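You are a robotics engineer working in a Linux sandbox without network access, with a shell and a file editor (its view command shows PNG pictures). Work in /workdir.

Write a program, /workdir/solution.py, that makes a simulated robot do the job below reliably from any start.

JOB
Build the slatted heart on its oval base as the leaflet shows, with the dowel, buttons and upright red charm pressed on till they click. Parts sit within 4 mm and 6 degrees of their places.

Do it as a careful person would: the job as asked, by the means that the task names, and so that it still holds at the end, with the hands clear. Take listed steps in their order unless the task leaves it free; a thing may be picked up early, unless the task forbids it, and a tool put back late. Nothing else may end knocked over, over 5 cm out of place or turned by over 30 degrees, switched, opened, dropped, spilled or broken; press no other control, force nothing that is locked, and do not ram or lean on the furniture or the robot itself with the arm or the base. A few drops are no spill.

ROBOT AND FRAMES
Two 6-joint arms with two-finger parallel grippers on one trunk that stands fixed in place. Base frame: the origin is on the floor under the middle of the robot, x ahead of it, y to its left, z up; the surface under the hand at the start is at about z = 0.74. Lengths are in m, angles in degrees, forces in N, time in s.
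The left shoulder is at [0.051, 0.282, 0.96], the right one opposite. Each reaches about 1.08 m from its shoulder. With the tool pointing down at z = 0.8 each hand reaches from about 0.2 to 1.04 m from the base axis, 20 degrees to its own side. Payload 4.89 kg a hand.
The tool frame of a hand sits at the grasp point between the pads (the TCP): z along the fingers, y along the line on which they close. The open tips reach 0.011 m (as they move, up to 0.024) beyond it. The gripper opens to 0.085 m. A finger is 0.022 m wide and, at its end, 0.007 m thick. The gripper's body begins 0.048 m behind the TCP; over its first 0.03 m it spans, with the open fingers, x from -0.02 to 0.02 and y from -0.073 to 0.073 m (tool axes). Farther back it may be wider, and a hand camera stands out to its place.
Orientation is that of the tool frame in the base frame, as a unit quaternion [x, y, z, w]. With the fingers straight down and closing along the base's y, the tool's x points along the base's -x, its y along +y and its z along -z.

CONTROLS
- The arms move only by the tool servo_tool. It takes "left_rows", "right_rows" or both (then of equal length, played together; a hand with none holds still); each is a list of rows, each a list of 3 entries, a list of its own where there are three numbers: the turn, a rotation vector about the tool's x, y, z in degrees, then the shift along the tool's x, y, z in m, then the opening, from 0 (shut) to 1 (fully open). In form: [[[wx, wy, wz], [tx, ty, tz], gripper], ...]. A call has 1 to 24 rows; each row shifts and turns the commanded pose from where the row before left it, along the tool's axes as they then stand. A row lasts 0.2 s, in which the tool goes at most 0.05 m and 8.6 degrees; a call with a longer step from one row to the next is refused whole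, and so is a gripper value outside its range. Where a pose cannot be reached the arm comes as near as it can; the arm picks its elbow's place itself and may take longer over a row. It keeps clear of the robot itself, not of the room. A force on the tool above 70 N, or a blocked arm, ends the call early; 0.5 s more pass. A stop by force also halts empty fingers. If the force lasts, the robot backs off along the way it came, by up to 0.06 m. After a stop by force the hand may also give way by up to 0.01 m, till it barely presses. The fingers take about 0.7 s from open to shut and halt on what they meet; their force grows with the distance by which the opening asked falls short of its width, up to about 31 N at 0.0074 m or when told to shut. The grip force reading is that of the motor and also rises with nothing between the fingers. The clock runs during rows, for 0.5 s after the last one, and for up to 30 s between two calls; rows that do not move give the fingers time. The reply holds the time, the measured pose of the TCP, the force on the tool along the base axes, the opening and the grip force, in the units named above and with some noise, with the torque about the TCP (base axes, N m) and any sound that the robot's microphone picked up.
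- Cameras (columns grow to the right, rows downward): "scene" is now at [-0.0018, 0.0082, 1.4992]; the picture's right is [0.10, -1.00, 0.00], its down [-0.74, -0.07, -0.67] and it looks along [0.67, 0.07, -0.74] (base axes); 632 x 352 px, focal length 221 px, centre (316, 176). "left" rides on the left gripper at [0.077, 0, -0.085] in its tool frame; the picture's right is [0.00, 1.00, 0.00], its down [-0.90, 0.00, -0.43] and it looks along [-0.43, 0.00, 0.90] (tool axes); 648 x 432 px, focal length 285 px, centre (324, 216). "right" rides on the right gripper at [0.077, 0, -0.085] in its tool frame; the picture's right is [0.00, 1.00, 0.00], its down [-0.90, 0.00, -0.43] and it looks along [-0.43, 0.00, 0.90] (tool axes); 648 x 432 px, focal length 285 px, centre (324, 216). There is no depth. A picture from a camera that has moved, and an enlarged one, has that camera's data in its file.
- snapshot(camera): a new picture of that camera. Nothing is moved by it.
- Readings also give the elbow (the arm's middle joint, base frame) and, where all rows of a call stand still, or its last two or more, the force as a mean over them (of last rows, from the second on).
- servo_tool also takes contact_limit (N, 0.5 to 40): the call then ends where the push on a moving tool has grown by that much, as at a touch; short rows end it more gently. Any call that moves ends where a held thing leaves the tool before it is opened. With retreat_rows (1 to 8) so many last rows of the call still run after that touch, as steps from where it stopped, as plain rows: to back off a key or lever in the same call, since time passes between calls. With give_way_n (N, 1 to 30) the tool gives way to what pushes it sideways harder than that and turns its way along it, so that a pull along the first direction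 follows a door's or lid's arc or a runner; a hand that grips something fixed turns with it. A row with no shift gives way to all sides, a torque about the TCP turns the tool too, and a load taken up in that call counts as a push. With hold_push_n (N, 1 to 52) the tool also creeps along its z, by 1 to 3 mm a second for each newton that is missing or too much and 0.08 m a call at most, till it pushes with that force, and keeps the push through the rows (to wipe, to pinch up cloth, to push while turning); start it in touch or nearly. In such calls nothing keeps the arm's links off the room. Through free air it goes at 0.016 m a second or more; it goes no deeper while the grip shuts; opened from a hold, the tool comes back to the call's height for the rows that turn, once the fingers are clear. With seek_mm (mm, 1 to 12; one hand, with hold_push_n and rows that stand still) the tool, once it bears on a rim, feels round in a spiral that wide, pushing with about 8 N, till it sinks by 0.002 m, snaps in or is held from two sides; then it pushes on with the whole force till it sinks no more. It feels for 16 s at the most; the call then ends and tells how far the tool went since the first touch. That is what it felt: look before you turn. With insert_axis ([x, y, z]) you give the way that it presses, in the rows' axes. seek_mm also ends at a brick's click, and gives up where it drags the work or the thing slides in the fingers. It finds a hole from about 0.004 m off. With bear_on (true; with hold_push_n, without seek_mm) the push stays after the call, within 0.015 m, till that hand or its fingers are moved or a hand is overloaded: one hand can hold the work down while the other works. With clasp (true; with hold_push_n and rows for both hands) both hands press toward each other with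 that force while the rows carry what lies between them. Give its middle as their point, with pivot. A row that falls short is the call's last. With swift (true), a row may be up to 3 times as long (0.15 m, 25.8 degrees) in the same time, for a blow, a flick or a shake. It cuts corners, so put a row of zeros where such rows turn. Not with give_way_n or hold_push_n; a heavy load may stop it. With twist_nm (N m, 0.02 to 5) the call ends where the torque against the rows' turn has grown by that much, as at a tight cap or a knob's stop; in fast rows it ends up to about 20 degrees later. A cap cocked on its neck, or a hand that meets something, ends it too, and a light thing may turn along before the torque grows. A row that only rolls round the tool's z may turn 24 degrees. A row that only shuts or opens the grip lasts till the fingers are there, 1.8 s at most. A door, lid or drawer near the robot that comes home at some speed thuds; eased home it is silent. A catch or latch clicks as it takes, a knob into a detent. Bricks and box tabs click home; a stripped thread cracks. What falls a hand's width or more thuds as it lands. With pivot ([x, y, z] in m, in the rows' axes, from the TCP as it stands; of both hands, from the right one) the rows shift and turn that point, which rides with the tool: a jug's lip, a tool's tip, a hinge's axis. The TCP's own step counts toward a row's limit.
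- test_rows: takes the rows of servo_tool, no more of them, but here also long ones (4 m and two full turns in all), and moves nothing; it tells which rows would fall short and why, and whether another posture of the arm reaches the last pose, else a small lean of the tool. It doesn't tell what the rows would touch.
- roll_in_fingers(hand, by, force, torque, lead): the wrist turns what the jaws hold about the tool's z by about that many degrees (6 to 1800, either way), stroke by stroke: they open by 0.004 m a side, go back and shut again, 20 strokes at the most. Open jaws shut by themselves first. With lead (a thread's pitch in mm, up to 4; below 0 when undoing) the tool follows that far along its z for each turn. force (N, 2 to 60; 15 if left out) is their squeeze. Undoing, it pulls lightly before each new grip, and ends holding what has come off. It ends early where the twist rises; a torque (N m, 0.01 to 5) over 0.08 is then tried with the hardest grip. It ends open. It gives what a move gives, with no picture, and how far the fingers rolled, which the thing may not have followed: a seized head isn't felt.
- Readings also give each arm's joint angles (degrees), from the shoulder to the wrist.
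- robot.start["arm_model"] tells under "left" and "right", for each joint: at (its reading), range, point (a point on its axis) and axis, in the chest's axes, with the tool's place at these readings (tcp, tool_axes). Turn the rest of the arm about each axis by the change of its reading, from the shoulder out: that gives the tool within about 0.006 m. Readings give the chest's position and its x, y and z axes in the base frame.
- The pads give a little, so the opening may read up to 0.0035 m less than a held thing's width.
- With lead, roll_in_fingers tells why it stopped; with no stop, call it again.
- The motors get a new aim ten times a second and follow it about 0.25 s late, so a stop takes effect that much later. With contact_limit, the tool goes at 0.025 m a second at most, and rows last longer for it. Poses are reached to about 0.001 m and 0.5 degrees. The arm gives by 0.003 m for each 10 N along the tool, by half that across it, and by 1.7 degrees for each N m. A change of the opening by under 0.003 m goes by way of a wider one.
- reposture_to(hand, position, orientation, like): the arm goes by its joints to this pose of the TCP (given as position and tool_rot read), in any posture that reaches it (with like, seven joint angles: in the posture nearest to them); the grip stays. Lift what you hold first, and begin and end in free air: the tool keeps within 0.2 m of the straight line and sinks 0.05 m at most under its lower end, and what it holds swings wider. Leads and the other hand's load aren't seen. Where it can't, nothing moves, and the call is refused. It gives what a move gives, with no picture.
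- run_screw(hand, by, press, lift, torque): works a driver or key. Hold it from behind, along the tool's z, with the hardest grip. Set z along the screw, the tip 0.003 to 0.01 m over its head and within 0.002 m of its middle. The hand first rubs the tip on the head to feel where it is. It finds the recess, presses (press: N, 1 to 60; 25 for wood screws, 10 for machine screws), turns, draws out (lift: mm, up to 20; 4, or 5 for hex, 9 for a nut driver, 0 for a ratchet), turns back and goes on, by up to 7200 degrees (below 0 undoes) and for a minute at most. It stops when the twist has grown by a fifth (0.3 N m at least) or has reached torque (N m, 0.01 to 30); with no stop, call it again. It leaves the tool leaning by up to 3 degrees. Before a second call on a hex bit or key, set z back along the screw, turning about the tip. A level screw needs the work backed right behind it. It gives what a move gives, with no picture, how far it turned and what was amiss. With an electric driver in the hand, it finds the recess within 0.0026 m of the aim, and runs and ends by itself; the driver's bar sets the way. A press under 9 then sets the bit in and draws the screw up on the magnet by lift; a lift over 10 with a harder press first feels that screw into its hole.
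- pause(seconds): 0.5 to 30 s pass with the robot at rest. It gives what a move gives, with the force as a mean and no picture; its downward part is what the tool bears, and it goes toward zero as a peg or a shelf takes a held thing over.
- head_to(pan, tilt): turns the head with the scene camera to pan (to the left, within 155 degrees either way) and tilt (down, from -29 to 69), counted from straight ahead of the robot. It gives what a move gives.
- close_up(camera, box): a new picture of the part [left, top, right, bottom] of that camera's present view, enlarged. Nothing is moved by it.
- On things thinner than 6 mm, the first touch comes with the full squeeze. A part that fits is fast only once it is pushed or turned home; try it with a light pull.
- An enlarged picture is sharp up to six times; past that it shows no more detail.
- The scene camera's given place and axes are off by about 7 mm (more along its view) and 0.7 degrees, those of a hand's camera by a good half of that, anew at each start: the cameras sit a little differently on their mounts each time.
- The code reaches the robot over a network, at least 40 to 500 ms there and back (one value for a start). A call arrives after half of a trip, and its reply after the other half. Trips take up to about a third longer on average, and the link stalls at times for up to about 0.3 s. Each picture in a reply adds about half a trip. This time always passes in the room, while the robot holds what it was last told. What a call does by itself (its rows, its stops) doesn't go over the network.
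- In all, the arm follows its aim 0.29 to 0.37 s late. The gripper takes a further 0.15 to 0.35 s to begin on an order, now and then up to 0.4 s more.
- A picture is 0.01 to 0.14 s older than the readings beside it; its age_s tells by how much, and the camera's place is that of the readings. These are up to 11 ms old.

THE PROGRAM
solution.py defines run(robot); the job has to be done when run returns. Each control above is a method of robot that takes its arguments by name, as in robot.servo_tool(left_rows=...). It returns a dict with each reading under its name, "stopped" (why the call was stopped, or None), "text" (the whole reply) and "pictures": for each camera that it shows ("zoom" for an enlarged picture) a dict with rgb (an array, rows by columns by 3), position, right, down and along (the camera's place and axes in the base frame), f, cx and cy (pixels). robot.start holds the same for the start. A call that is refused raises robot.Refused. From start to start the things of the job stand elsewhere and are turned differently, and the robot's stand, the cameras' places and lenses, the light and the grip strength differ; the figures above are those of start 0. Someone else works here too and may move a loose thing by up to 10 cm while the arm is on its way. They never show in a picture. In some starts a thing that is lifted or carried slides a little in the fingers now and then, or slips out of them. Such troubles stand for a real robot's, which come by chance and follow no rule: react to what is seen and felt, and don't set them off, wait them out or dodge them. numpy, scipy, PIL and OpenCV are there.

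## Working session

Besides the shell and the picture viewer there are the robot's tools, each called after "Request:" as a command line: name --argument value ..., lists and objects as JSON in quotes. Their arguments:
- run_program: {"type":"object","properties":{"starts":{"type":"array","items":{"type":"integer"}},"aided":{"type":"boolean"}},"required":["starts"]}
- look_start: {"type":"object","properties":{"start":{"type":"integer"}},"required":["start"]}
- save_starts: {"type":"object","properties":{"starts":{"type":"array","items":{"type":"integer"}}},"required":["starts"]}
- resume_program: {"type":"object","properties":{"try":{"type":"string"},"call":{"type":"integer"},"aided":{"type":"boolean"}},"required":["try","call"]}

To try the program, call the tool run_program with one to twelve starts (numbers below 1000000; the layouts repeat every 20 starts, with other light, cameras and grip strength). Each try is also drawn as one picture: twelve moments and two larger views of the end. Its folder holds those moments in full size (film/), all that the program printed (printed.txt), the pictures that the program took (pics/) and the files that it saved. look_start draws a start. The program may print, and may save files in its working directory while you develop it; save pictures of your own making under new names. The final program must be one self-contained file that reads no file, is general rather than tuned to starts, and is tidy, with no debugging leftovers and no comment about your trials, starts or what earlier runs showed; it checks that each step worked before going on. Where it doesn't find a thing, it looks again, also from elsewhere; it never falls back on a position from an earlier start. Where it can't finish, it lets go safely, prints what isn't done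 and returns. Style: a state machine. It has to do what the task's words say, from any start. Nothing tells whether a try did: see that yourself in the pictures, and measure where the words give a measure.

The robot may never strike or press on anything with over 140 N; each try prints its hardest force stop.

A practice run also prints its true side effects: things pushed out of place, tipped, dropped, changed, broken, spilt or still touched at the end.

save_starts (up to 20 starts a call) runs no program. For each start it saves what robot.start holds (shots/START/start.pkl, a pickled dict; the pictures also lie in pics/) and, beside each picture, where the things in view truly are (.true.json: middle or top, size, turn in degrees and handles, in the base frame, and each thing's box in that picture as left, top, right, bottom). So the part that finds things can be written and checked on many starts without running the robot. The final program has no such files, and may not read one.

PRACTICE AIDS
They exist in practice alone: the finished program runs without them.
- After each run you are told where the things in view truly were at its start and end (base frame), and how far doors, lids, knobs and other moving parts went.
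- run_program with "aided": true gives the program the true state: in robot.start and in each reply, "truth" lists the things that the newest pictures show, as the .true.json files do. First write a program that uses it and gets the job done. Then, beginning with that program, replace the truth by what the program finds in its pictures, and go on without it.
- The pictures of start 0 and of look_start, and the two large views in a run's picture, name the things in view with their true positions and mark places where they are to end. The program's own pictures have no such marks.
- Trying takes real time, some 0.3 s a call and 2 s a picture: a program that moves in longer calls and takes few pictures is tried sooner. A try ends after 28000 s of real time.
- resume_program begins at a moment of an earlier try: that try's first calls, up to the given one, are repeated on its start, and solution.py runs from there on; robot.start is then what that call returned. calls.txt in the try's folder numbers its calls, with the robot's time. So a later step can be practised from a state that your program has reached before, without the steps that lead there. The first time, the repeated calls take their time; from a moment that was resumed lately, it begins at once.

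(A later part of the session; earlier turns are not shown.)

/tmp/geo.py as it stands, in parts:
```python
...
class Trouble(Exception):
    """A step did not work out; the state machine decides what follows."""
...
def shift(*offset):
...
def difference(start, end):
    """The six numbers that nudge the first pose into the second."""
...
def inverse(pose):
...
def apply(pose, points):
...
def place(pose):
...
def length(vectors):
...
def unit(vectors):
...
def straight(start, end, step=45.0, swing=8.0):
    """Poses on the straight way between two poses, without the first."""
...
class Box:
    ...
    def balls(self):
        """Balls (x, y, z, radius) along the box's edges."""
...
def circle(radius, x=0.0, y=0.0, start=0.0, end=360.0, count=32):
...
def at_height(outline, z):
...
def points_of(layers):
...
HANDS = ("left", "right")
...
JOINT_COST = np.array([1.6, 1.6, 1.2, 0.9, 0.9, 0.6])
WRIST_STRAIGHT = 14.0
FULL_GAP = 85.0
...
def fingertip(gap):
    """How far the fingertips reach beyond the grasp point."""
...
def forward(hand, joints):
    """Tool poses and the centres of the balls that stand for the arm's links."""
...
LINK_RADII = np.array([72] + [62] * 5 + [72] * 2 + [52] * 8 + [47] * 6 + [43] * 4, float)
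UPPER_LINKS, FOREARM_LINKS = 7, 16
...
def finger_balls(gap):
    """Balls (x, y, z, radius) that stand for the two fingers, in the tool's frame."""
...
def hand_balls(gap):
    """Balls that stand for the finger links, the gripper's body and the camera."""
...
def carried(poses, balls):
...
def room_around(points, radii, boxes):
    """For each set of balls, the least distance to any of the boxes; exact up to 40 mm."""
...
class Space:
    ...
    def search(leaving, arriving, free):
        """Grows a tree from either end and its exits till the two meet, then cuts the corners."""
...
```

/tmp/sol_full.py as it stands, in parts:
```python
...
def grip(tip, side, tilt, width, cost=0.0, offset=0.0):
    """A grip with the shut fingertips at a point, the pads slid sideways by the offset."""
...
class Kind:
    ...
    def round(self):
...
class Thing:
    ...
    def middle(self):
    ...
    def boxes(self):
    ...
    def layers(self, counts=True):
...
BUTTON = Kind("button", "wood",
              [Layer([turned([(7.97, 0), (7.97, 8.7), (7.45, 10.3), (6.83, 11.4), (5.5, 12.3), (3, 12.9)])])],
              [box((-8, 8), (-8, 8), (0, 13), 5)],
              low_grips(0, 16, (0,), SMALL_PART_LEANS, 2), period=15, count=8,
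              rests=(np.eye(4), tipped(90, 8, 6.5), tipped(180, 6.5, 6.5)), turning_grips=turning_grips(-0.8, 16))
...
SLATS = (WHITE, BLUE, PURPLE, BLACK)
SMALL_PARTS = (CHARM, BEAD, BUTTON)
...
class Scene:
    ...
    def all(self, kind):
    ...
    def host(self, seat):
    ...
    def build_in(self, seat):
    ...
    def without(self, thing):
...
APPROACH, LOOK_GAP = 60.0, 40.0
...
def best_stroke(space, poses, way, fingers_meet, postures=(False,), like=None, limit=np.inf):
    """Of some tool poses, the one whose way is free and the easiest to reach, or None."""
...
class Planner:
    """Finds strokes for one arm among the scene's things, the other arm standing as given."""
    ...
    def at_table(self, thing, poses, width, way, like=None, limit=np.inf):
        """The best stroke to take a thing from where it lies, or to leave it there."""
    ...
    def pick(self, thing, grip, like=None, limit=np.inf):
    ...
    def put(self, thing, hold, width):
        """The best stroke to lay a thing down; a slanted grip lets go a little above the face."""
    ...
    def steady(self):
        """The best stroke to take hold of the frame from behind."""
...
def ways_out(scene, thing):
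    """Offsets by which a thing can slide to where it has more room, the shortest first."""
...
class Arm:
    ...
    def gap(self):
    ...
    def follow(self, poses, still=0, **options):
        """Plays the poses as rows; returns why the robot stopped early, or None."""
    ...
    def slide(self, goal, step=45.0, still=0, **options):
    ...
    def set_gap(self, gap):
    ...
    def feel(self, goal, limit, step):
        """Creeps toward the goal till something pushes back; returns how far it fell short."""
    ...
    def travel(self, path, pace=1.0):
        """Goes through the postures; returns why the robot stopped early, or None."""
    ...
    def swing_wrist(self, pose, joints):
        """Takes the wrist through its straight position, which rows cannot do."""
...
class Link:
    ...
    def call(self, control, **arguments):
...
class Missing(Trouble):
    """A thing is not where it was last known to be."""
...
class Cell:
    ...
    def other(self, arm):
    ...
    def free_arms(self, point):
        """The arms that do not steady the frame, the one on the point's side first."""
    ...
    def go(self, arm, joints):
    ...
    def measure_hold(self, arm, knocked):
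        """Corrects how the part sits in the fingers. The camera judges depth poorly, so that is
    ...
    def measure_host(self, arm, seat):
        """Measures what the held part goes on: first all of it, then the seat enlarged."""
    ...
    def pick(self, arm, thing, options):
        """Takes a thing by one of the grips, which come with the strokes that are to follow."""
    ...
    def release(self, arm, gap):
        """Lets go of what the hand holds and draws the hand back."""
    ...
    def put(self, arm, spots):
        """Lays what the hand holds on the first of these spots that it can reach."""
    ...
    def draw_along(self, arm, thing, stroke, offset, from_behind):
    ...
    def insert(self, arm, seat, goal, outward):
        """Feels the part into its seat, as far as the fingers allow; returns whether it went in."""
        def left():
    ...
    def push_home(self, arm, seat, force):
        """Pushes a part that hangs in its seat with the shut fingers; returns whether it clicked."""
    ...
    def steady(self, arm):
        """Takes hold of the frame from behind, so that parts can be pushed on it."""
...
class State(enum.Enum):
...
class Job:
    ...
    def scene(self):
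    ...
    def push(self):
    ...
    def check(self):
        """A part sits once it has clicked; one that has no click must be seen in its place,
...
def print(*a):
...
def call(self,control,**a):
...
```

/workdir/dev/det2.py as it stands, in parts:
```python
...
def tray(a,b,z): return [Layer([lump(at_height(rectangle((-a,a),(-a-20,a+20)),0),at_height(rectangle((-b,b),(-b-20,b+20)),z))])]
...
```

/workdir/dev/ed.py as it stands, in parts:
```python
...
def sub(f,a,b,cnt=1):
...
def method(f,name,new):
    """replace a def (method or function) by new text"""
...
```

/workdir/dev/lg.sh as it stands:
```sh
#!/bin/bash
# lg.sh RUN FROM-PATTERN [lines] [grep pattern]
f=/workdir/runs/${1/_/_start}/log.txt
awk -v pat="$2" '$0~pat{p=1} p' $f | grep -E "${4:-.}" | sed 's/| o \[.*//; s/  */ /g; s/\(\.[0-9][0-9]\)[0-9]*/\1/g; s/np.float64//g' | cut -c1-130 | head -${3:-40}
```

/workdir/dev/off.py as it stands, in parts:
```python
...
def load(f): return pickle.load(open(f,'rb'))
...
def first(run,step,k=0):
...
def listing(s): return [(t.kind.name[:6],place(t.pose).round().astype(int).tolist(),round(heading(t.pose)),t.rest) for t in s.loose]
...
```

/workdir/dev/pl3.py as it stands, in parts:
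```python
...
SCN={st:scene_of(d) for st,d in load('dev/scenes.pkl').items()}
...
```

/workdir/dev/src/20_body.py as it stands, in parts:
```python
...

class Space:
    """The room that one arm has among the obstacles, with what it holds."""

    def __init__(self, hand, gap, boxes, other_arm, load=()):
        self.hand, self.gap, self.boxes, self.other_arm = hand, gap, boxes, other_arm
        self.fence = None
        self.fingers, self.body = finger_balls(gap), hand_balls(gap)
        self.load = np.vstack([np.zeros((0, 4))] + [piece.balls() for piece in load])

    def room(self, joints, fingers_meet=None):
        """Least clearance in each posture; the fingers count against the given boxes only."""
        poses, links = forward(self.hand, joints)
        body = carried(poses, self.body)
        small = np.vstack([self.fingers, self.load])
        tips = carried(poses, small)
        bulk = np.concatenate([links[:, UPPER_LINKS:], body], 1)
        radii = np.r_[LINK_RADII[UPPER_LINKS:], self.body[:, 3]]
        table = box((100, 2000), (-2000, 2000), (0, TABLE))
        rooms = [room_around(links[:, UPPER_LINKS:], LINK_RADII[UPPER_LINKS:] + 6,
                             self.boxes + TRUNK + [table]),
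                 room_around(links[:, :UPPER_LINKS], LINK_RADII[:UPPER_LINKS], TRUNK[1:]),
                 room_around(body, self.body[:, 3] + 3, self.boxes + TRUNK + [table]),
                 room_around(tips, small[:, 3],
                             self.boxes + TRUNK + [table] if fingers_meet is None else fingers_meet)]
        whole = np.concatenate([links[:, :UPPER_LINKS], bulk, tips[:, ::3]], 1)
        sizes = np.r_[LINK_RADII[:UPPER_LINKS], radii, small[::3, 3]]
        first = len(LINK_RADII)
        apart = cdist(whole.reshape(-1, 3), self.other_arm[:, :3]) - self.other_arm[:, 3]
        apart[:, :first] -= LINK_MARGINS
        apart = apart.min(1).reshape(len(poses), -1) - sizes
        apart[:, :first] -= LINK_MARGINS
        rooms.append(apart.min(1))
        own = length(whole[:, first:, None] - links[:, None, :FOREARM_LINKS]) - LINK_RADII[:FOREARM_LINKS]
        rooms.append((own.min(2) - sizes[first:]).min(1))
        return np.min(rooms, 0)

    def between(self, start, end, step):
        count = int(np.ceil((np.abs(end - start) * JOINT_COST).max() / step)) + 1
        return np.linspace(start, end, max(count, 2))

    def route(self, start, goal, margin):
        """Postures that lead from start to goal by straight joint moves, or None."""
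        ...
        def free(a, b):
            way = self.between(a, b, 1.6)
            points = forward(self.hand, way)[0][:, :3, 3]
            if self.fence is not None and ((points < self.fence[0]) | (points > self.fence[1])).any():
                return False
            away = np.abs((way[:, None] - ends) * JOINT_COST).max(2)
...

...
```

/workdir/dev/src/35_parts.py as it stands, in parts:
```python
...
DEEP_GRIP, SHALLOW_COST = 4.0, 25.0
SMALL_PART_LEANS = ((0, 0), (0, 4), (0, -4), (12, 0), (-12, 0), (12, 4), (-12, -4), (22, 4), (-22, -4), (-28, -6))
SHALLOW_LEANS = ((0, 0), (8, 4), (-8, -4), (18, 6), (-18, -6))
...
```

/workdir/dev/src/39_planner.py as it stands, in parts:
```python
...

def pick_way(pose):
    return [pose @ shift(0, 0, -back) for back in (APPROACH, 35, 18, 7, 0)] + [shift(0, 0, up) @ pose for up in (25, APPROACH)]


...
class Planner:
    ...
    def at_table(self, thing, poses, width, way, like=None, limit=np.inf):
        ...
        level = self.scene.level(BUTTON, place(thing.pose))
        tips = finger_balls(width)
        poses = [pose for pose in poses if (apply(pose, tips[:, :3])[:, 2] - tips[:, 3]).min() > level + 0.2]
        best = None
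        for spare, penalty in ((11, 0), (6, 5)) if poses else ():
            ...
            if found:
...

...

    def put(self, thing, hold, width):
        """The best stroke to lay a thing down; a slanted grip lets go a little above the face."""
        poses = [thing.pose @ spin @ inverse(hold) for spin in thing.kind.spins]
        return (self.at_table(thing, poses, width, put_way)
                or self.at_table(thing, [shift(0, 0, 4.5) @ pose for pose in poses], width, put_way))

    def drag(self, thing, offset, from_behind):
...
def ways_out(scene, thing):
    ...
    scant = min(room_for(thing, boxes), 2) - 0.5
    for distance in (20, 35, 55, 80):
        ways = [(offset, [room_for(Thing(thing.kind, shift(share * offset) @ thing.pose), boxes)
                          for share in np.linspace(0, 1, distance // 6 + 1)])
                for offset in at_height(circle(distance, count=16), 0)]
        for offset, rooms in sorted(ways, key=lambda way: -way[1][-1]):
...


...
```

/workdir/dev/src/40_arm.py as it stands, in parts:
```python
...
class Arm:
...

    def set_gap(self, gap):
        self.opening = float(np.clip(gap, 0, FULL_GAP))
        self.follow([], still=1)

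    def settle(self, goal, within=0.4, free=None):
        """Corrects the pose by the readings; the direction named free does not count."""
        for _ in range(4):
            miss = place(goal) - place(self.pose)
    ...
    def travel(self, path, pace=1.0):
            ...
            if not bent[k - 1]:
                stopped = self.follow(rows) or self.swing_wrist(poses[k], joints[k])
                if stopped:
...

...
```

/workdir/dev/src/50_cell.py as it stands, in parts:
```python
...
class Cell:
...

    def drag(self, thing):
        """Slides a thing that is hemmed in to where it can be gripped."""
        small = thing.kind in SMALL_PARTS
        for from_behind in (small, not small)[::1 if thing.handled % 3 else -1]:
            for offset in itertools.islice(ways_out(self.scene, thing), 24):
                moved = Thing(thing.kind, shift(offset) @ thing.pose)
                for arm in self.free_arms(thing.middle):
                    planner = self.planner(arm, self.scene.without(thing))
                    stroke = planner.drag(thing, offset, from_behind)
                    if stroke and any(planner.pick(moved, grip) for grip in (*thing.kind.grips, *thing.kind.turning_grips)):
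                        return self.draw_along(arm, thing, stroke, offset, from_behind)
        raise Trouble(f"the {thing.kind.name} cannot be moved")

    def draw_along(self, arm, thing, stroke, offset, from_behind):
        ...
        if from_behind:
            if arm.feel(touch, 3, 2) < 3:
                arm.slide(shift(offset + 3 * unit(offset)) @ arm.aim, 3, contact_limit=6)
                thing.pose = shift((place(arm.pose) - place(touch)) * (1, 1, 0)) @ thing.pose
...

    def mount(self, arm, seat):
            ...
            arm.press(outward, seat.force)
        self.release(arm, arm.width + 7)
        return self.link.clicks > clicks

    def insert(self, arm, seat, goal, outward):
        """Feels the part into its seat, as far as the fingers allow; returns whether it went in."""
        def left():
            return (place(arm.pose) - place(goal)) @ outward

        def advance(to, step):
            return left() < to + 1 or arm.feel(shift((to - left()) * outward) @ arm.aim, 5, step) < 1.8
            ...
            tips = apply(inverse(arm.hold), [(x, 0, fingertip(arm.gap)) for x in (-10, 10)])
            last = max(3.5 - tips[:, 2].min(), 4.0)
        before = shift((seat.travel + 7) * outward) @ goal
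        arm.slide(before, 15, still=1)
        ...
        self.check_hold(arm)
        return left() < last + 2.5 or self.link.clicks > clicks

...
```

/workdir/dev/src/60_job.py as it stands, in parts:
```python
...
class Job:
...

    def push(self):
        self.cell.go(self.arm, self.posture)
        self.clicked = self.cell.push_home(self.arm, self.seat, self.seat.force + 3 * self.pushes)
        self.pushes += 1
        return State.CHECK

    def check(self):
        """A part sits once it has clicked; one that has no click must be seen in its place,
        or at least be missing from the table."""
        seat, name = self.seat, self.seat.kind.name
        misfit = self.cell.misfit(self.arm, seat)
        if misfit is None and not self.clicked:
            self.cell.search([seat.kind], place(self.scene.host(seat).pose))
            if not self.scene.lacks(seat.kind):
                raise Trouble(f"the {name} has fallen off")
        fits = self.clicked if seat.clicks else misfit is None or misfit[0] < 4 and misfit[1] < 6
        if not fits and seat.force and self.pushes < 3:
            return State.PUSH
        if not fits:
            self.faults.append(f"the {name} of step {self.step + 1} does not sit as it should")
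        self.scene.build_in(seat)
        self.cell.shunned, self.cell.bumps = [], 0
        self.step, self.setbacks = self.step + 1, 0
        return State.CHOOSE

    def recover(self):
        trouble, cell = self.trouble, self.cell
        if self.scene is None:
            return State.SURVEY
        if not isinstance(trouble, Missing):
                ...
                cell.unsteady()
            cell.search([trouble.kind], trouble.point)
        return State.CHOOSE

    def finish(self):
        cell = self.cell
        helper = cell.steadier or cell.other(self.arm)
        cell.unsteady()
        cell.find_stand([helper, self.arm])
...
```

```bash
cd /workdir; cat dev/src/38_scene.py dev/src/37_spotting.py; cat dev/ed.py; sed -n 1,123p dev/src/10_geometry.py | grep -A3 '^def \|^class ' | grep -v '^--' | grep 'def \|"""\|class '
```

```text
# ------------------------------------------------------ what is known of the table

class Scene:
    """The trays, the leaflet, the loose parts and the parts that are built in."""

    def __init__(self, trays, leaflet, edge):
        self.trays, self.leaflet, self.edge = trays, Thing(LEAFLET, leaflet), edge
        self.rails = Thing(RAILS, trays[1].pose)
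        self.loose, self.built, self.dowel_in_holder = [], [], True
        corners = np.vstack([points_of(tray.layers()) for tray in trays])
        self.low, self.high = corners.min(0)[:2], corners.max(0)[:2]
        self.zone = np.array([(edge, self.low[1] - 230), self.high + (190, 110)])
        self.walls = [box((-500, 2000), (-2000, min(-610, self.low[1] - 270)), (0, 2000)),
                      box((leaflet[0, 3] + 170, 2000), (-2000, 2000), (0, 2000))]

    def all(self, kind):
        return [thing for thing in self.loose if thing.kind is kind]

    def find_built(self, kind):
        return next((thing for thing in self.built if thing.kind is kind), None)

    @property
    def stand(self):
        return self.find_built(STAND) or self.all(STAND)[0]

    def host(self, seat):
        return self.find_built(seat.host) or self.all(seat.host)[0]

    def riders(self, host):
        """The host and the parts that move with it."""
        if host not in self.built:
            return [host]
        return self.built if host.kind is STAND else self.built[self.built.index(self.find_built(FRAME)):]

    def displace(self, host, pose):
        change = pose @ inverse(host.pose)
        for thing in self.riders(host):
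            thing.pose = change @ thing.pose

    @staticmethod
    def shown(things, trusted):
        """The layers of parts that are built together, seen from the front. Slats and beads
        have some play, so their outlines count only if they are named as trusted."""
        layers = []
        for thing in things:
            layers += thing.layers(thing in trusted or thing.kind is BUTTON and trusted[0].kind is FRAME)
            if thing.kind in SLATS:
                layers.append(PEG_ENDS.moved(thing.pose, trusted[0].kind is FRAME))
        return layers

    def build_in(self, seat):
        host = self.host(seat)
        if seat.kind is DOWEL:
            host.kind = STAND
        else:
            self.built.append(Thing(seat.kind, host.pose @ seat.pose))

    def forget(self, thing):
        standing_dowel = thing.kind in (DOWEL, HOLDER) and self.dowel_in_holder
        gone = self.all(DOWEL) + self.all(HOLDER) if standing_dowel else [thing]
        self.loose = [other for other in self.loose if other not in gone or other.kind is STAND]

    def without(self, thing):
        return self.with_heart(self.built, [other for other in self.loose if other is not thing])

    def with_heart(self, built, loose):
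        """The same table with other parts on it, for planning ahead."""
        other = copy.copy(self)
        other.built, other.loose = built, loose
        return other

    def level(self, kind, point):
        """The height of what a thing of this kind would lie on there."""
        for tray in self.trays:
            if (np.abs(apply(inverse(tray.pose), point)[:2]) < (137, 157)).all():
                return TABLE + (13 if tray is self.trays[1] and kind in (*SLATS, FRAME) else 5)
        if self.built and kind in SMALL_PARTS and length(apply(inverse(self.stand.pose), point)[:2] / (79, 55)) < 1:
            return TABLE + 19
        return TABLE

    def obstacles(self, without=()):
        things = [*self.trays, self.rails, self.leaflet, *self.loose, *self.built]
        return self.walls + [piece for thing in things if thing not in without for piece in thing.boxes()]

    @staticmethod
    def covers(view, things, above=0.0):
        """Where the things show, as far as they reach above this height."""
        layers = [layer for thing in things for layer in thing.layers() if points_of([layer])[:, 2].max() > above]
        return cv2.dilate(silhouette(view, layers), np.ones((5, 5))) > 0.2

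    def update(self, view, cover):
        """Takes in a picture from above: drops what is plainly gone, adds what shows."""
        ground = view.on_level(np.indices(view.size).T, TABLE)
        hidden = (cover[::2, ::2] > 0) | (ground[..., 0] < self.edge + 5)
        if hidden.mean() > 0.95:
            return
        masks = colour_masks(view, hidden)
        masks["black"] &= ~self.covers(view, self.built + self.all(STAND))
        hidden |= self.covers(view, [self.leaflet, *self.built], TABLE + 25)
        zone = ((ground[..., :2] > self.zone[0]) & (ground[..., :2] < self.zone[1])).all(2)
        zone &= (length(ground - place(view.camera)) < 760) & (view.depth(ground) > 0)
        clear = zone & ~hidden & ~self.covers(view, self.all(DOWEL) if self.dowel_in_holder else [])
        clear[:12] = clear[-12:] = clear[:, :12] = clear[:, -12:] = False
        glare = (view.rgb.min(2) > 248)[zone].mean() > 0.3 if zone.any() else True
        for thing in [thing for thing in self.loose if thing.kind is not STAND and not glare]:
            shape = silhouette(view, thing.layers()) > 0.6
            if shape.any() and clear[shape].mean() > 0.9 and masks[thing.kind.colour][shape].mean() < 0.25:
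                self.forget(thing)
        for kinds in ((BASE, BLACK, DOWEL), (WHITE,), (BLUE,), (PURPLE,), (CHARM,), (FRAME, HOLDER), (BEAD, BUTTON)):
            if FRAME in kinds:
                hidden |= self.covers(view, [self.rails, *self.all(PURPLE)]) | masks["black"]
            if BEAD in kinds:
                hidden |= self.covers(view, self.all(FRAME) + self.all(HOLDER))
            wanted = [kind for kind in kinds if self.still_needed(kind) and not (kind is DOWEL and self.dowel_in_holder)]
            for thing in spot(view, masks[kinds[0].colour], hidden, zone, wanted, self.level):
                self.add(thing)

    def still_needed(self, kind):
        if kind in (BASE, DOWEL) and self.all(STAND) + self.built:
            return 0
        return kind.count - sum(thing.kind is kind for thing in self.built)

    def lacks(self, kind):
        return len(self.all(kind)) < self.still_needed(kind)

    def add(self, thing):
        """Notes a sighting, unless a larger or better one stands for the same thing."""
        def overlap(small, large):
            return min(piece.distance(small.middle) for piece in large.boxes()) < 4

        rivals = [other for other in self.loose if other.kind is thing.kind and thing.kind.count == 1
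                  or other.kind.colour == thing.kind.colour and (overlap(thing, other) or overlap(other, thing))]
        if any((rival.kind.round, -rival.quality) <= (thing.kind.round, -thing.quality) for rival in rivals):
            return
        known = next((rival for rival in rivals if rival.kind is thing.kind), thing)
        known.pose, known.quality = thing.pose, thing.quality
        self.loose = [other for other in self.loose if other not in rivals] + [known]
        if known.kind is HOLDER and self.dowel_in_holder:
            self.loose = [other for other in self.loose if other.kind is not DOWEL] + [Thing(DOWEL, known.pose)]

    def spot_stand(self, view, cover):
        """Looks for the stand's base anywhere near its last place."""
        stand = self.stand
        hidden = cover[::2, ::2] > 0
        masks = colour_masks(view, hidden)
        hidden |= masks["wood"] | masks["white"] | masks["blue"] | masks["purple"]
        zone = length(view.on_level(np.indices(view.size).T, TABLE + 10) - place(stand.pose)) < 240
        found = spot(view, masks["black"], hidden, zone, [BASE], lambda kind, point: TABLE)
        if found:
            pose = max(found, key=lambda thing: thing.quality).pose
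            self.displace(stand, pose @ turn(Z, 180 * (abs(wrap(heading(pose) - heading(stand.pose))) > 90)))


# ----------------------------------------------- spotting things by their colour

def colour_masks(view, hidden):
    """Which pixels have which of the parts' colours, judged against the table's grey."""
    logs = np.log(cv2.GaussianBlur(view.rgb, (0, 0), 0.7) + 3)
    tint, light = logs[..., ::2] - logs[..., 1:2], logs.mean(2)
    bright = ~hidden & (light > np.percentile(light[~hidden], 30))
    samples = tint[bright][::29]
    closeness = np.exp(-(cdist(samples[::11], samples) / 0.025) ** 2)
    grey = np.average(samples, 0, closeness[np.argmax(closeness.sum(1) / (1 + 4 * length(samples[::11])))])
    red, blue = (tint - grey).transpose(2, 0, 1)
    around = cv2.medianBlur((40 * light).astype(np.uint8), 101) / 40
    level = np.median(light[bright & (length(tint - grey) < 0.04)])
    return {"green": (red < -0.055) & (blue < -0.05),
            "wood": (red - blue > 0.16) & (red > 0.03) & (red < 0.45),
            "red": red > 0.6,
            "blue": (blue - red > 0.33) & (red < -0.08),
            "purple": (red > 0.08) & (red < 0.6) & (blue > 0.27),
            "black": (light < level - 0.7) & (np.abs(red) < 0.15) & (blue > -0.05) & (blue < 0.25),
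            "white": (light > np.maximum(around, level - 0.04) + 0.14) & (np.abs(red) < 0.07) & (np.abs(blue) < 0.11)}


def silhouette(view, layers, pose=np.eye(4)):
    """How much of each pixel the layers cover."""
    canvas = (draw(view, layers, pose)[0] > 0).astype(np.float32)
    return cv2.resize(canvas, tuple(view.size), interpolation=cv2.INTER_AREA)


def best_match(view, signal, window, kind, poses):
    """Slides the kind's silhouettes over a window of the signal, which is 1 on its colour,
    -1 on others and 0 where unknown. Returns the best match's quality and pose."""
    best = (-1.0, None)
    corners = points_of(kind.layers)
    for pose in poses:
        pixels = view.project(apply(pose, corners))
        low, high = np.floor(pixels.min(0)).astype(int) - 4, np.ceil(pixels.max(0)).astype(int) + 5
        if (high - low > view.size).any():
            continue
        shape = silhouette(view.cropped(low, high), kind.layers, pose)
        kernel = shape - 0.8 * (cv2.dilate(shape, np.ones((7, 7))) - cv2.dilate(shape, np.ones((3, 3))))
        play = np.maximum(window[1] - window[0] - (high - low), 0) // 2 + 6 + (high - low) // 6
        first = (window[0] + window[1] - (high - low)) // 2 - play
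        part = cv2.warpAffine(signal, np.c_[np.eye(2), -first], tuple(high - low + 2 * play))
        _, score, _, at = cv2.minMaxLoc(cv2.matchTemplate(part, kernel, cv2.TM_CCORR))
        if score / np.abs(kernel).sum() > best[0]:
            middle = apply(pose, corners.mean(0))
            moved = view.on_level(view.project(middle) + first + at - low, middle[2])
            best = score / np.abs(kernel).sum(), shift(moved - middle) @ pose
    return best


def spot(view, mask, hidden, zone, kinds, level):
    """Explains the blobs of one colour that lie in the zone by things of these kinds."""
    signal = np.where(hidden, 0, np.where(mask, 1, -1)).astype(np.float32)
    labels = cv2.connectedComponents((mask & ~hidden).astype(np.uint8))[1]
    sizes = np.bincount(labels.ravel())
    inside = np.bincount(labels[zone], minlength=len(sizes))
    found = []
    for label in np.flatnonzero((inside >= np.maximum(12, 0.6 * sizes))[1:]) + 1:
        pixels = np.argwhere(labels == label)[:, ::-1]
        for kind in kinds:
            corners = apply(kind.rests[0], points_of(kind.layers))
            for _ in range(kind.count):
                pixels = pixels[signal[tuple(pixels.T[::-1])] > 0]
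                if len(pixels) < 12:
                    break
                middle = view.on_level(pixels.mean(0), TABLE + 5 + corners[:, 2].mean())
                lying = shift(-corners.mean(0) * (1, 1, 0)) @ kind.rests[0]
                poses = [flat(*middle[:2], level(kind, middle), yaw) @ lying for yaw in kind.headings(0, 6)]
                area = silhouette(view, kind.layers, poses[0]).sum()
                if view.depth(middle) < 100 or not 0.45 * area < len(pixels) < 6 * area:
                    break
                quality, pose = best_match(view, signal, (pixels.min(0), pixels.max(0)), kind, poses)
                if quality < (0.7 if kind.round else 0.55):
                    break
                signal[cv2.dilate(silhouette(view, kind.layers, pose), np.ones((3, 3))) > 0.1] = 0
                found.append(Thing(kind, pose, quality))
    return found


def find_trays(looks):
    """The trays that the pictures show, from right to left; a look is (view, cover)."""
    sights, spotted = [], []
    for view, cover in looks:
        hidden = cover[::2, ::2] > 0
        green = colour_masks(view, hidden)["green"].astype(np.uint8)
        green = cv2.morphologyEx(cv2.morphologyEx(green, cv2.MORPH_OPEN, np.ones((3, 3))), cv2.MORPH_CLOSE, np.ones((9, 9)))
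        cv2.drawContours(green, cv2.findContours(green, cv2.RETR_EXTERNAL, cv2.CHAIN_APPROX_SIMPLE)[0], -1, 1, -1)
        spotted += spot(view, green > 0, hidden, ~hidden, [TRAY], lambda kind, point: TABLE)
        painted = copy.copy(view)
        painted.rgb = np.dstack([60 * green] * 3).astype(np.float32)
        sights.append((painted, TRAY.layers, cover))
    trays = []
    for tray in sorted(spotted, key=lambda thing: -thing.quality):
        if all(length(place(tray.pose) - place(other.pose)) > 200 for other in trays):
            pose = fit(sights, tray.pose, (10, 10, 0.1, 0.1, 0.1, 4), reach=8).pose
            trays.append(Thing(TRAY, flat(*place(pose)[:2], TABLE, heading(pose) % 180 - 180)))
    return sorted(trays[:2], key=lambda tray: tray.pose[1, 3])


def find_table_edge(looks, trays):
    """The x at which the table ends in front of the trays."""
    corners = np.vstack([points_of(tray.layers()) for tray in trays])
    xs = corners[:, 0].min() - np.arange(0, 100, 2)
    points = np.array([[(x, y, TABLE) for y in np.linspace(corners[:, 1].min(), corners[:, 1].max(), 60)] for x in xs])
    worth = np.zeros(len(xs))
    for view, cover in looks:
        logs = np.log(cv2.GaussianBlur(view.rgb, (0, 0), 1.0) + 3)
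        logs[cover[::2, ::2] > 0] = logs[[0, -1]] = logs[:, [0, -1]] = np.nan
        outer, inner = (pick_out(logs, view.project(points + step * X)) for step in (-3, 3))
        worth += np.nansum(np.minimum(length(outer - inner), 0.25), 1)
    return xs[np.argmax(worth)]


def find_leaflet(looks, middle):
    """Tries places for the leaflet behind the middle of the trays; returns the best fit."""
    corners = points_of(LEAFLET.layers)[[0, 1, 3, 2]]
    outline = np.vstack([np.linspace(a, b, 14)[1:-1] for a, b in sides_of(corners)])
    poses = np.array([flat(middle[0] + x, middle[1] + y, TABLE, yaw) for x in range(260, 440, 8)
                      for y in range(-160, 161, 8) for yaw in range(-111, -68, 3)])
    points = [carried(poses, corners.mean(0) + (outline - corners.mean(0)) * grown) for grown in (0.975, 1.025)]
    worth = np.zeros(len(poses))
    for view, cover in looks:
        light = np.log(cv2.GaussianBlur(view.rgb.mean(2), (0, 0), 1.5) + 3)
        light[cover[::2, ::2] > 0] = light[[0, -1]] = light[:, [0, -1]] = np.nan
        inner, outer = (pick_out(light, view.project(ring)) for ring in points)
        worth += np.nansum(np.clip(inner - outer, -0.1, 0.15), 1)
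    sights = [(view, LEAFLET.layers, cover) for view, cover in looks]
    return max((fit(sights, poses[k], (20, 20, 0.1, 0.1, 0.1, 4), reach=10) for k in np.argsort(-worth)[:12:4]),
               key=lambda found: found.support)


import glob
def path(f): return glob.glob(f'/workdir/dev/src/{f}*.py')[0] if not f.endswith('.py') else f
def sub(f,a,b,cnt=1):
    f=path(f);s=open(f).read();assert a in s,(f,a);open(f,'w').write(s.replace(a,b,cnt))
def method(f,name,new):
    """replace a def (method or function) by new text"""
    import re
    f=path(f);s=open(f).read()
    m=re.search(r'^( *)(?:@\w+\n *)?def '+name+r'\(',s,re.M);assert m,name
    ind=len(m.group(1));lines=s[m.start():].split('\n');k=1
    if lines[0].strip().startswith('@'): k=2
    while k<len(lines) and (not lines[k].strip() or len(lines[k])-len(lines[k].lstrip())>ind): k+=1
    while not lines[k-1].strip(): k-=1
    rest=lines[k:]
    if not new:
        while rest and not rest[0].strip(): rest=rest[1:]
    open(f,'w').write(s[:m.start()]+(new.rstrip('\n')+'\n' if new else '')+'\n'.join(rest))
class Trouble(Exception):
    """A step did not work out; the state machine decides what follows."""
def shift(*offset):
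def turn(axis, degrees):
def nudge(step):
    """The pose for a shift followed by a rotation vector, six numbers."""
def difference(start, end):
    """The six numbers that nudge the first pose into the second."""
def inverse(pose):
def apply(pose, points):
def place(pose):
def heading(pose):
def length(vectors):
def unit(vectors):
def wrap(angle, period=360.0):
def flat(x, y, z, yaw=0.0):
def downward(point, side, tilt):
    """A tool pose that points down, its camera toward the side and raised by the tilt."""
def straight(start, end, step=45.0, swing=8.0):
    """Poses on the straight way between two poses, without the first."""
class Box:
    """An obstacle: a box of these half sizes, grown all round by the rounding."""
def box(x, y, z, rounding=0.0):
    """A box from the ranges that it spans."""
```

```bash
cd /workdir; cp -r dev/src /tmp/src_043; cat > /tmp/e1.py <<'E'
exec(open('/workdir/dev/ed.py').read())
sub('20','''class Space:
    """The room''','''def room_to_itself(poses, links, tool):
    """How much nearer the robot would let its wrist and the tool's balls come to the same arm."""
    hand = length(carried(poses, tool)[:, :, None] - links[:, None, :FOREARM_LINKS]) - LINK_RADII[:FOREARM_LINKS]
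    wrist = length(links[:, FOREARM_LINKS:, None] - links[:, None, :UPPER_LINKS]) - LINK_RADII[:UPPER_LINKS]
    return np.minimum((hand.min(2) - tool[:, 3]).min(1) - 22, (wrist.min(2) - LINK_RADII[FOREARM_LINKS:]).min(1) - 14)


def legs(start, end):
    """The postures of a joint move; the other joints rest while the wrist goes through its straight position."""
    if start[4] * end[4] > 0:
        return [start, end]
    before, after = np.maximum(np.abs([start[4], end[4]]) - WRIST_STRAIGHT, 0.1)
    crossing = np.tile(start + (end - start) * before / (before + after), (2, 1))
    crossing[:, 4] = WRIST_STRAIGHT * np.sign([start[4], end[4]])
    return [start, *crossing, end]


def between(path, step):
    """Closely spaced postures along straight joint moves."""
    return np.vstack([np.linspace(a, b, 2 + int((np.abs(b - a) * JOINT_COST).max() / step)) for a, b in zip(path, path[1:])])


class Space:
    """The room''')
sub('20','''        self.load = np.vstack([np.zeros((0, 4))] + [piece.balls() for piece in load])
''','''        self.load = np.vstack([np.zeros((0, 4))] + [piece.balls() for piece in load])
        self.opened = np.vstack([hand_balls(FULL_GAP), self.load[::3]])
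''')
sub('20','''        rooms.append(apart.min(1))
        own = length(whole[:, first:, None] - links[:, None, :FOREARM_LINKS]) - LINK_RADII[:FOREARM_LINKS]
        rooms.append((own.min(2) - sizes[first:]).min(1))
        return np.min(rooms, 0)
''','''        return np.min([*rooms, apart.min(1), 2 * room_to_itself(poses, links, self.opened)], 0)
''')
sub('20','''    def between(self, start, end, step):
        count = int(np.ceil((np.abs(end - start) * JOINT_COST).max() / step)) + 1
        return np.linspace(start, end, max(count, 2))

''','')
sub('20','way = self.between(a, b, 1.6)','way = between(legs(a, b), 1.6)')
method('40','set_gap','''    def set_gap(self, gap):
        """Opens no wider than the forearm leaves room for: else the arm would swing to another posture."""
        while gap > self.gap + 9 and room_to_itself(*forward(self.hand, self.joints), hand_balls(gap))[0] < -3:
            gap -= 4
        self.opening = float(np.clip(gap, 0, FULL_GAP))
        self.follow([], still=1)
''')
method('40','travel','''    def travel(self, path):
        """Goes through the postures; returns why the robot stopped early, or None."""
        path = [path[0], *(posture for a, b in zip(path, path[1:]) for posture in legs(a, b)[1:])]
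        rows = []
        for start, end in zip(path, path[1:]):
            if start[4] * end[4] < 0:
                stopped, rows = self.follow(rows, still=1) or self.swing_wrist(end), []
                if stopped:
                    return stopped
                continue
            joints = between([start, end], 0.5)
            poses, last = forward(self.hand, joints)[0], 0
            for k in range(1, len(joints)):
                step = difference(poses[last], poses[k])
                far = length(step[:3]) > 36 or length(step[3:]) > 6.5 or np.abs(joints[k] - joints[last]).max() > 9
                if far or k == len(joints) - 1:
                    rows += straight(rows[-1] if rows else self.aim, poses[k], 48, 8.4)
                    last = k
        return self.follow(rows, still=1)
''')
method('40','swing_wrist','''    def swing_wrist(self, joints):
        """Takes the wrist through its straight position, which rows cannot do."""
        pose = forward(self.hand, joints)[0][0]
        reply = self.link.call(
            "reposture_to", hand=self.hand, position=(place(pose) / 1000).tolist(),
            orientation=Rotation.from_matrix(pose[:3, :3]).as_quat().tolist(),
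            like=np.insert(joints, 2, 0).tolist())
        self.aim = self.pose if reply["stopped"] else pose
        return reply["stopped"]
''')
method('39','put','''    def put(self, thing, hold, width):
        """The best stroke to lay a thing down; it is let go a little above the face if the fingers reach past it."""
        poses = [thing.pose @ spin @ inverse(hold) for spin in thing.kind.spins]
        rise = self.scene.level(BUTTON, place(thing.pose)) + 0.6 - lowest_tip(poses[0], width)
        return self.at_table(thing, [shift(0, 0, max(rise, 0)) @ pose for pose in poses], width, put_way) if rise < 12 else None
''')
sub('39','''        tips = finger_balls(width)
        poses = [pose for pose in poses if (apply(pose, tips[:, :3])[:, 2] - tips[:, 3]).min() > level + 0.2]
''','''        poses = [pose for pose in poses if lowest_tip(pose, width) > level + 0.2]
''')
sub('39','''def pick_way(pose):''','''def lowest_tip(pose, gap):
    return apply(pose, [(x, y * (gap / 2 + 7), fingertip(gap)) for x in (-11, 11) for y in (-1, 1)])[:, 2].min()


def pick_way(pose):''')
method('39','drag','''    def slide(self, thing, poses, offset, above):
        """The best stroke that sets the shut fingers down in one of the poses and moves them by the offset."""
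        def way(pose):
            return [shift(0, 0, up) @ shift(share * offset) @ pose
                    for share, up in ((0, APPROACH), (0, 20), (0, 0), (0.3, 0), (0.6, 0), (1, 0), (1, APPROACH))]

        space = self.space(0, [thing])
        standing_up = [piece for piece in space.boxes if piece.top > above]
        room = room_around(carried(np.array(poses), space.fingers), space.fingers[:, 3], standing_up)
        poses = [pose for pose, free in zip(poses, room > 0.5) if free]
        return best_stroke(space, poses, way, standing_up) if poses else None

    def drag(self, thing, offset):
        """The best stroke to move a thing along with the fingers pressed on its top."""
        top = thing.boxes()[0].top
        poses = [grip((*thing.middle[:2], top + abs(tilt) / 6), side, tilt, 0).pose
                 for side in range(0, 360, 30) for tilt in (0, -15, 15, 30)]
        return self.slide(thing, poses, offset, top - 2)

    def shove(self, thing, offset):
        """The best stroke to push a thing with the fingers' narrow side; leaning over it, they get into a narrow gap."""
        ahead, points = unit(offset), points_of(thing.layers())
        across, level = np.cross(Z, ahead), self.scene.level(BUTTON, thing.middle)
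        for overlap, leans in ((5, (0, 25, 45)), (2, (25, 45)), (1.2, (45, 60))):
            poses = []
            for lean in np.radians(leans):
                flank, down = np.cos(lean) * ahead - np.sin(lean) * Z, -np.sin(lean) * ahead - np.cos(lean) * Z
                edge = points[np.argmin(points @ (flank - 0.02 * Z))] + overlap * down - ahead
                edge += across * ((thing.middle - edge) @ across) + max(level + 1.5 - edge[2], 0) * Z
                for way, aside in itertools.product((1, -1), (0, -3, 3)):
                    poses.append(shift(edge + aside * across - 11 * flank - fingertip(0) * down))
                    poses[-1][:3, :3] = np.c_[way * flank, way * np.cross(down, flank), down]
            stroke = self.slide(thing, poses, offset, level + 1)
            if stroke:
                return stroke
        return None
''')
sub('39','''    for distance in (20, 35, 55, 80):''','''    tray = min(scene.trays, key=lambda tray: length(place(tray.pose) - thing.middle))
    for distance in (20, 35, 55, 80):''')
sub('39','for offset in at_height(circle(distance, count=16), 0)]','for offset in at_height(circle(distance, count=16), 0) @ tray.pose[:3, :3].T]')
method('50','drag','''    def drag(self, thing):
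        """Slides a thing that is hemmed in to where it can be gripped."""
        for from_behind in (True, False) if thing.kind in SMALL_PARTS or thing.handled % 3 == 0 else (False, True):
            for offset in itertools.islice(ways_out(self.scene, thing), 24):
                moved = Thing(thing.kind, shift(offset) @ thing.pose)
                for arm in self.free_arms(thing.middle):
                    planner = self.planner(arm, self.scene.without(thing))
                    stroke = (planner.shove if from_behind else planner.drag)(thing, offset)
                    if stroke and any(planner.pick(moved, grip) for grip in (*thing.kind.grips, *thing.kind.turning_grips)):
                        return self.draw_along(arm, thing, stroke, offset, from_behind)
        raise Trouble(f"the {thing.kind.name} cannot be moved")
''')
sub('50','''            if arm.feel(touch, 3, 2) < 3:
                arm.slide(shift(offset + 3 * unit(offset)) @ arm.aim, 3, contact_limit=6)''','''            if arm.feel(touch, 3, 1.5) < 5:
                arm.slide(shift(offset + unit(offset)) @ arm.aim, 2, contact_limit=6)''')
sub('50','''            last = max(3.5 - tips[:, 2].min(), 4.0)
''','''            last = max(2.0 - tips[:, 2].min(), 4.0)
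            if last > seat.travel - 5.5:
                raise Trouble(f"the {seat.kind.name} has slid too deep into the fingers")
''')
sub('50','return left() < last + 2.5 or self.link.clicks > clicks','return left() < min(last + 2.5, seat.travel - 4.5) or self.link.clicks > clicks')
sub('50','''        self.release(arm, arm.width + 7)
        return self.link.clicks > clicks
''','''        self.release(arm, arm.width + 7)
        if seat.kind in SLATS:
            arm.set_gap(0)
            if arm.gap > 3:
                arm.held, arm.held_gap = seat.kind, arm.gap
                self.measure_hold(arm, True)
                raise Trouble(f"the {seat.kind.name} has stayed in the hand")
        return self.link.clicks > clicks
''')
method('60','push','''    def push(self):
        if self.seat.in_front and not self.cell.steadier:
            self.cell.steady(self.cell.other(self.arm))
        self.cell.go(self.arm, self.posture)
        self.clicked = self.cell.push_home(self.arm, self.seat, self.seat.force + 3 * self.pushes)
        self.pushes += 1
        return State.CHECK
''')
method('60','check','''    def check(self):
        """A part sits once it has clicked; one that has no click must be seen in its place."""
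        def in_place(misfit):
            return misfit is not None and misfit[0] < 4 and misfit[1] < 6

        seat, cell = self.seat, self.cell
        misfit = cell.misfit(self.arm, seat)
        if not self.clicked and not in_place(misfit):
            cell.measure_host(self.arm, seat)
            misfit = cell.misfit(self.arm, seat)
            if misfit is None:
                self.posture = None
                raise Missing(seat.kind, place(self.scene.host(seat).pose))
        fits = self.clicked if seat.clicks else in_place(misfit)
        if not fits and seat.force and self.pushes < 3:
            return State.PUSH
        if not fits:
            self.faults.append(f"the {seat.kind.name} of step {self.step + 1} does not sit as it should")
        self.scene.build_in(seat)
        cell.shunned, cell.bumps = [], 0
        self.step, self.setbacks, self.posture = self.step + 1, 0, None
        return State.CHOOSE
''')
sub('60','''            cell.search([trouble.kind], trouble.point)
        return State.CHOOSE
''','''            cell.search([trouble.kind], trouble.point)
        if self.posture is None:
            return State.CHOOSE
        self.arm.opening = FULL_GAP
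        cell.go(self.arm, self.posture)
        return State.CHECK
''')
sub('35','SMALL_PART_LEANS = ((0, 0), (0, 4), (0, -4), ','SMALL_PART_LEANS = ((0, 0), (0, 4), (0, -4), (0, 6), (0, -6), ')
E
python /tmp/e1.py; cat > /tmp/t2.py <<'E'
exec(open('/workdir/dev/pl3.py').read().split("if __name__")[0])
def free_drag(sc,thing):
    for off in itertools.islice(ways_out(sc,thing),24):
        moved=Thing(thing.kind,shift(off)@thing.pose)
        for h in HANDS[::-1]:
            pl=Planner(sc.without(thing),h);s=pl.shove(thing,off)
            if s and any(pl.pick(moved,g) for g in thing.kind.grips): return h,off.round(),'lean',np.degrees(np.arccos(-s.pose[2,2])).round(),'tip',lowest_tip(s.pose,0).round(1),round(s.cost)
for st in (1,4,10):
    sc=SCN[st]
    for t in sc.all(BUTTON):
        if not any(Planner(sc,h).pick(t,g) for h in HANDS[::-1] for g in t.kind.grips):
            t0=time.time();print(st,t.middle.round(),free_drag(sc,t),time.time()-t0)
sc=SCN[4];t=sc.all(BUTTON)[0];sc.loose=[t]
for sx,sy in ((1,1),(1,-1),(-1,1),(-1,-1)):
  for a,b in ((8.2,8.2),(8.2,11),(11,11),(14,9)):
    t.pose=sc.trays[0].pose@shift(sx*(134-a),sy*(154-b),5);t0=time.time();print(sx,sy,a,b,t.middle.round(),free_drag(sc,t),round(time.time()-t0))
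sc,d=first('043_2',14);print(listing(sc))
for t in sc.all(BUTTON): print(t.middle.round(),any(Planner(sc,h).pick(t,g) for h in HANDS[::-1] for g in t.kind.grips),free_drag(sc,t))
E
python /tmp/t2.py;  dev/lg.sh 043_2 '== choose step 14' 70
```

```text
1 [ 573. -172.  752.] ('right', array([-14., -14.,   0.]), 'lean', np.float64(60.0), 'tip', np.float64(756.7), 15) 0.11227536201477051
4 [ 644. -360.  752.] ('right', array([14., 14.,  0.]), 'lean', np.float64(45.0), 'tip', np.float64(752.9), 13) 0.03538942337036133
10 [ 287. -312.  752.] ('right', array([ 8., 18.,  0.]), 'lean', np.float64(45.0), 'tip', np.float64(755.0), 15) 0.1559896469116211
1 1 8.2 8.2 [ 931. -371.  752.] None 0
1 1 8.2 11 [ 928. -371.  752.] ('right', array([-20.,   0.,   0.]), 'lean', np.float64(45.0), 'tip', np.float64(755.6), 16) 0
1 1 11 11 [ 928. -369.  752.] ('right', array([-14.,  14.,   0.]), 'lean', np.float64(60.0), 'tip', np.float64(756.7), 17) 0
1 1 14 9 [ 930. -366.  752.] ('right', array([-14.,  14.,   0.]), 'lean', np.float64(60.0), 'tip', np.float64(756.7), 17) 0
1 -1 8.2 8.2 [ 639. -371.  752.] ('right', array([20., -0.,  0.]), 'lean', np.float64(60.0), 'tip', np.float64(756.7), 16) 0
1 -1 8.2 11 [ 642. -371.  752.] ('left', array([ 0., 20.,  0.]), 'lean', np.float64(60.0), 'tip', np.float64(756.7), 19) 0
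1 -1 11 11 [ 642. -369.  752.] ('right', array([14., 14.,  0.]), 'lean', np.float64(60.0), 'tip', np.float64(756.7), 16) 0
1 -1 14 9 [ 640. -366.  752.] ('right', array([14., 14.,  0.]), 'lean', np.float64(60.0), 'tip', np.float64(756.7), 15) 0
-1 1 8.2 8.2 [ 931. -120.  752.] ('right', array([ -0., -20.,   0.]), 'lean', np.float64(60.0), 'tip', np.float64(756.7), 17) 0
-1 1 8.2 11 [ 928. -120.  752.] ('right', array([ -0., -20.,   0.]), 'lean', np.float64(60.0), 'tip', np.float64(756.7), 17) 0
-1 1 11 11 [ 928. -123.  752.] ('right', array([-14., -14.,   0.]), 'lean', np.float64(60.0), 'tip', np.float64(756.7), 18) 0
-1 1 14 9 [ 930. -126.  752.] ('right', array([-14., -14.,   0.]), 'lean', np.float64(60.0), 'tip', np.float64(756.7), 17) 0
-1 -1 8.2 8.2 [ 639. -120.  752.] ('right', array([20., -0.,  0.]), 'lean', np.float64(60.0), 'tip', np.float64(756.7), 25) 0
-1 -1 8.2 11 [ 642. -120.  752.] ('right', array([ -0., -20.,   0.]), 'lean', np.float64(60.0), 'tip', np.float64(756.7), 16) 0
-1 -1 11 11 [ 642. -123.  752.] ('right', array([ 14., -14.,   0.]), 'lean', np.float64(60.0), 'tip', np.float64(756.7), 15) 0
-1 -1 14 9 [ 640. -126.  752.] ('right', array([ 14., -14.,   0.]), 'lean', np.float64(60.0), 'tip', np.float64(756.7), 15) 0
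[('charm', [547, -213, 745], 36, 0), ('dowel ', [549, -398, 745], 6, 0)]
== choose step 14 #607 t1030.6 cpu66
Could not decide what comes next: the button is not where it was.
== recover step 14 #607 t1030.6 cpu66
== choose step 14 #628 t1073.2 cpu69
== fetch step 14 #628 t1073.2 cpu78
 fit90 #631 locate s1.00 d [-0.05 -0.33 -0. 0. 0. 0. ] at [538.6 57.1 740. ]
 #639 t1105.2 l n9 p [549.4 55.9 955.8] F [-0.6, -0.8, 1.1] g 0.08 
 gap 58.0 -> 0.06
 fit91 #646 locate s0.96 d [ 0.58 -0.79 0. 0. 0. 0. ] at [ 545.4 -111.5 740. ]
hole 1.07
 #653 t1126.2 r n7 p [ 551. -114.2 766.5] F [1.1, -0.5, -0.2] g 0.02 
 gap 6.0 -> 0.01
== mount step 14 #656 t1130.6 cpu79
 fit92 #658 measure_hold s0.98 d [ 0.13 -0.07 -0.01 0.01 0.19 -0. ] at [467.7 29.5 928.5]
 fit93 #659 measure_host s0.82 d [ 0.01 -1.43 1.62 0.9 0.57 0.41] at [546.1 56.6 952.6]
 fit94 #660 measure_host s0.73 d [-0.16 0.57 0. -0. -0. 0. ] at [546.1 56.7 953.1]
 #663 t1143.5 r n13 p [493. 32.6 932.1] F [-0.2, 1.0, 0.8] g 0.01 
 #667 t1150.5 r n5 p [496.3 32.5 932.4] F [-2.8, -0.1, -1.4] g 0.01 snap 
== check step 14 #670 t1154.6 cpu79
 fit95 #671 misfit s1.00 d [ 0.5 0.07 0.54 0.05 -0.03 -0. ] at [521.5 29.5 926.5]
misfit [0.5 0.1]
== choose step 15 #671 t1154.6 cpu79
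== shift step 15 #671 t1154.6 cpu87
 fit96 #678 locate s0.96 d [ 0.21 0.19 -0. -0. -0. 0. ] at [ 549.3 -425.5 745. ]
hole 1.03
 gap 0.0 -> 0.00
 #685 t1198.5 r n18 p [ 549.4 -424.9 782.3] F [-0.1, -0.1, 0.6] g 0.00 STOP row 17 
 #686 t1204.1 r n24 p [ 510.9 -424.7 773.8] F [3.3, 0.5, 5.1] g 0.00 
 #687 t1205.1 r n1 p [ 506. -425.9 778.9] F [0.0, -0.6, 0.2] g 0.00 
 fit97 #690 locate s0.10 d [13.23 2.67 0. 0. 0. -0. ] at [ 520.6 -422.8 745. ]
 fit98 #694 examine s0.16 d [ 0.62 -0.45 -5.66 -0.81 0.17 4.05] at [ 504.3 -432.3 739.7]
 fit99 #694 examine s0.31 d [ 4.07 -1.25 -9.77 -2.47 0. -0.75] at [ 507.3 -434.1 734.7]
 fit100 #694 examine s0.17 d [-0.07 -0.4 -1.27 -1.59 0.18 -4.02] at [ 502.8 -432. 744.2]
Could not lay a part so that it can be gripped for mounting: the button is not where it was.
== recover step 15 #694 t1212.9 cpu99
== choose step 15 #697 t1219.8 cpu99
== shift step 15 #697 t1219.8 cpu107
 fit101 #699 locate s1.00 d [-0.73 0.31 0. -0. -0. -0. ] at [ 503.7 -148.7 740. ]
hole 1.12
 gap 0.0 -> 0.0
 #706 t1257.1 r n18 p [ 498.9 -138.4 776.3] F [-0.5, -0.1, 0.3] g 0.0 STOP row 18 
 #707 t1261.5 r n18 p [ 501.7 -119.9 766.1] F [-1.3, -0.4, 2.4] g 0.0 
 fit102 #710 locate s0.13 d [ 1.29 -8.76 0. -0. -0. -0. ] at [ 505. -133.4 740. ]
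 fit103 #714 examine s0.53 d [ -0.28 -13.28 14.54 -0.99 -0.14 2.69] at [ 503.9 -146.4 753.8]
 fit104 #714 examine s0.16 d [ 0.13 -0.52 -2.06 0.01 0.02 -0.2 ] at [ 509.1 -134. 737.2]
 fit105 #714 examine s0.52 d [ 1.39 -12.89 5.29 -0.38 1.42 7.52] at [ 503.2 -146.4 748.6]
Could not lay a part so that it can be gripped for mounting: the button is not where it was.
== recover step 15 #714 t1269.4 cpu121
== choose step 15 #716 t1278.2 cpu121
== shift step 15 #716 t1278.2 cpu128
 fit106 #718 locate s0.96 d [-0.15 -0.64 0. -0. 0. -0. ] at [ 549. -425.4 745. ]
hole 1.04
 gap 0.0 -> 0.0
 #725 t1305.9 r n18 p [ 549.5 -426.1 782.3] F [0.3, 0.5, 0.4] g 0.0 STOP row 18 
 #726 t1311.5 r n24 p [ 511.2 -425.5 773.9] F [3.2, 1.7, 4.7] g 0.0 
 #727 t1312.4 r n1 p [ 506.2 -426.7 778.8] F [0.4, 0.1, -0.5] g 0.0 
 fit107 #730 locate s0.10 d [11.62 3.31 0. -0. 0. 0. ] at [ 518.7 -422.1 745. ]
 fit108 #734 examine s0.18 d [-6.58 0.68 14.54 -1.58 0.22 4.32] at [ 497.1 -431.2 759.8]
 fit109 #734 examine s0.36 d [-4.41 -0.15 3. -0.06 -0.04 1.13] at [ 523.1 -433.2 751.2]
 fit110 #734 examine s0.16 d [-3.14 0.23 4.34 -1.2 0.26 -2.19] at [ 500.6 -431.6 749.2]
Could not lay a part so that it can be gripped for mounting: the button is not where it was.
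== recover step 15 #734 t1320.3 cpu136
== choose step 15 #736 t1326.1 cpu136
== shift step 15 #736 t1326.1 cpu144
 fit111 #738 locate s1.00 d [-1.01 0.05 0. -0. -0. -0. ] at [ 503.9 -149.1 740. ]
hole 1.12
 gap 0.0 -> 0.0
 #742 t1358.9 r n18 p [ 498.1 -139.4 776.4] F [0.7, -0.5, -0.1] g 0.0 STOP row 18 
 #743 t1363.2 r n18 p [ 500.7 -120.5 766.2] F [1.0, -1.6, 1.9] g 0.0 
 fit112 #746 locate s0.13 d [ 4.08 -9.52 0. 0. 0. -0. ] at [ 508. -134.6 740. ]
```

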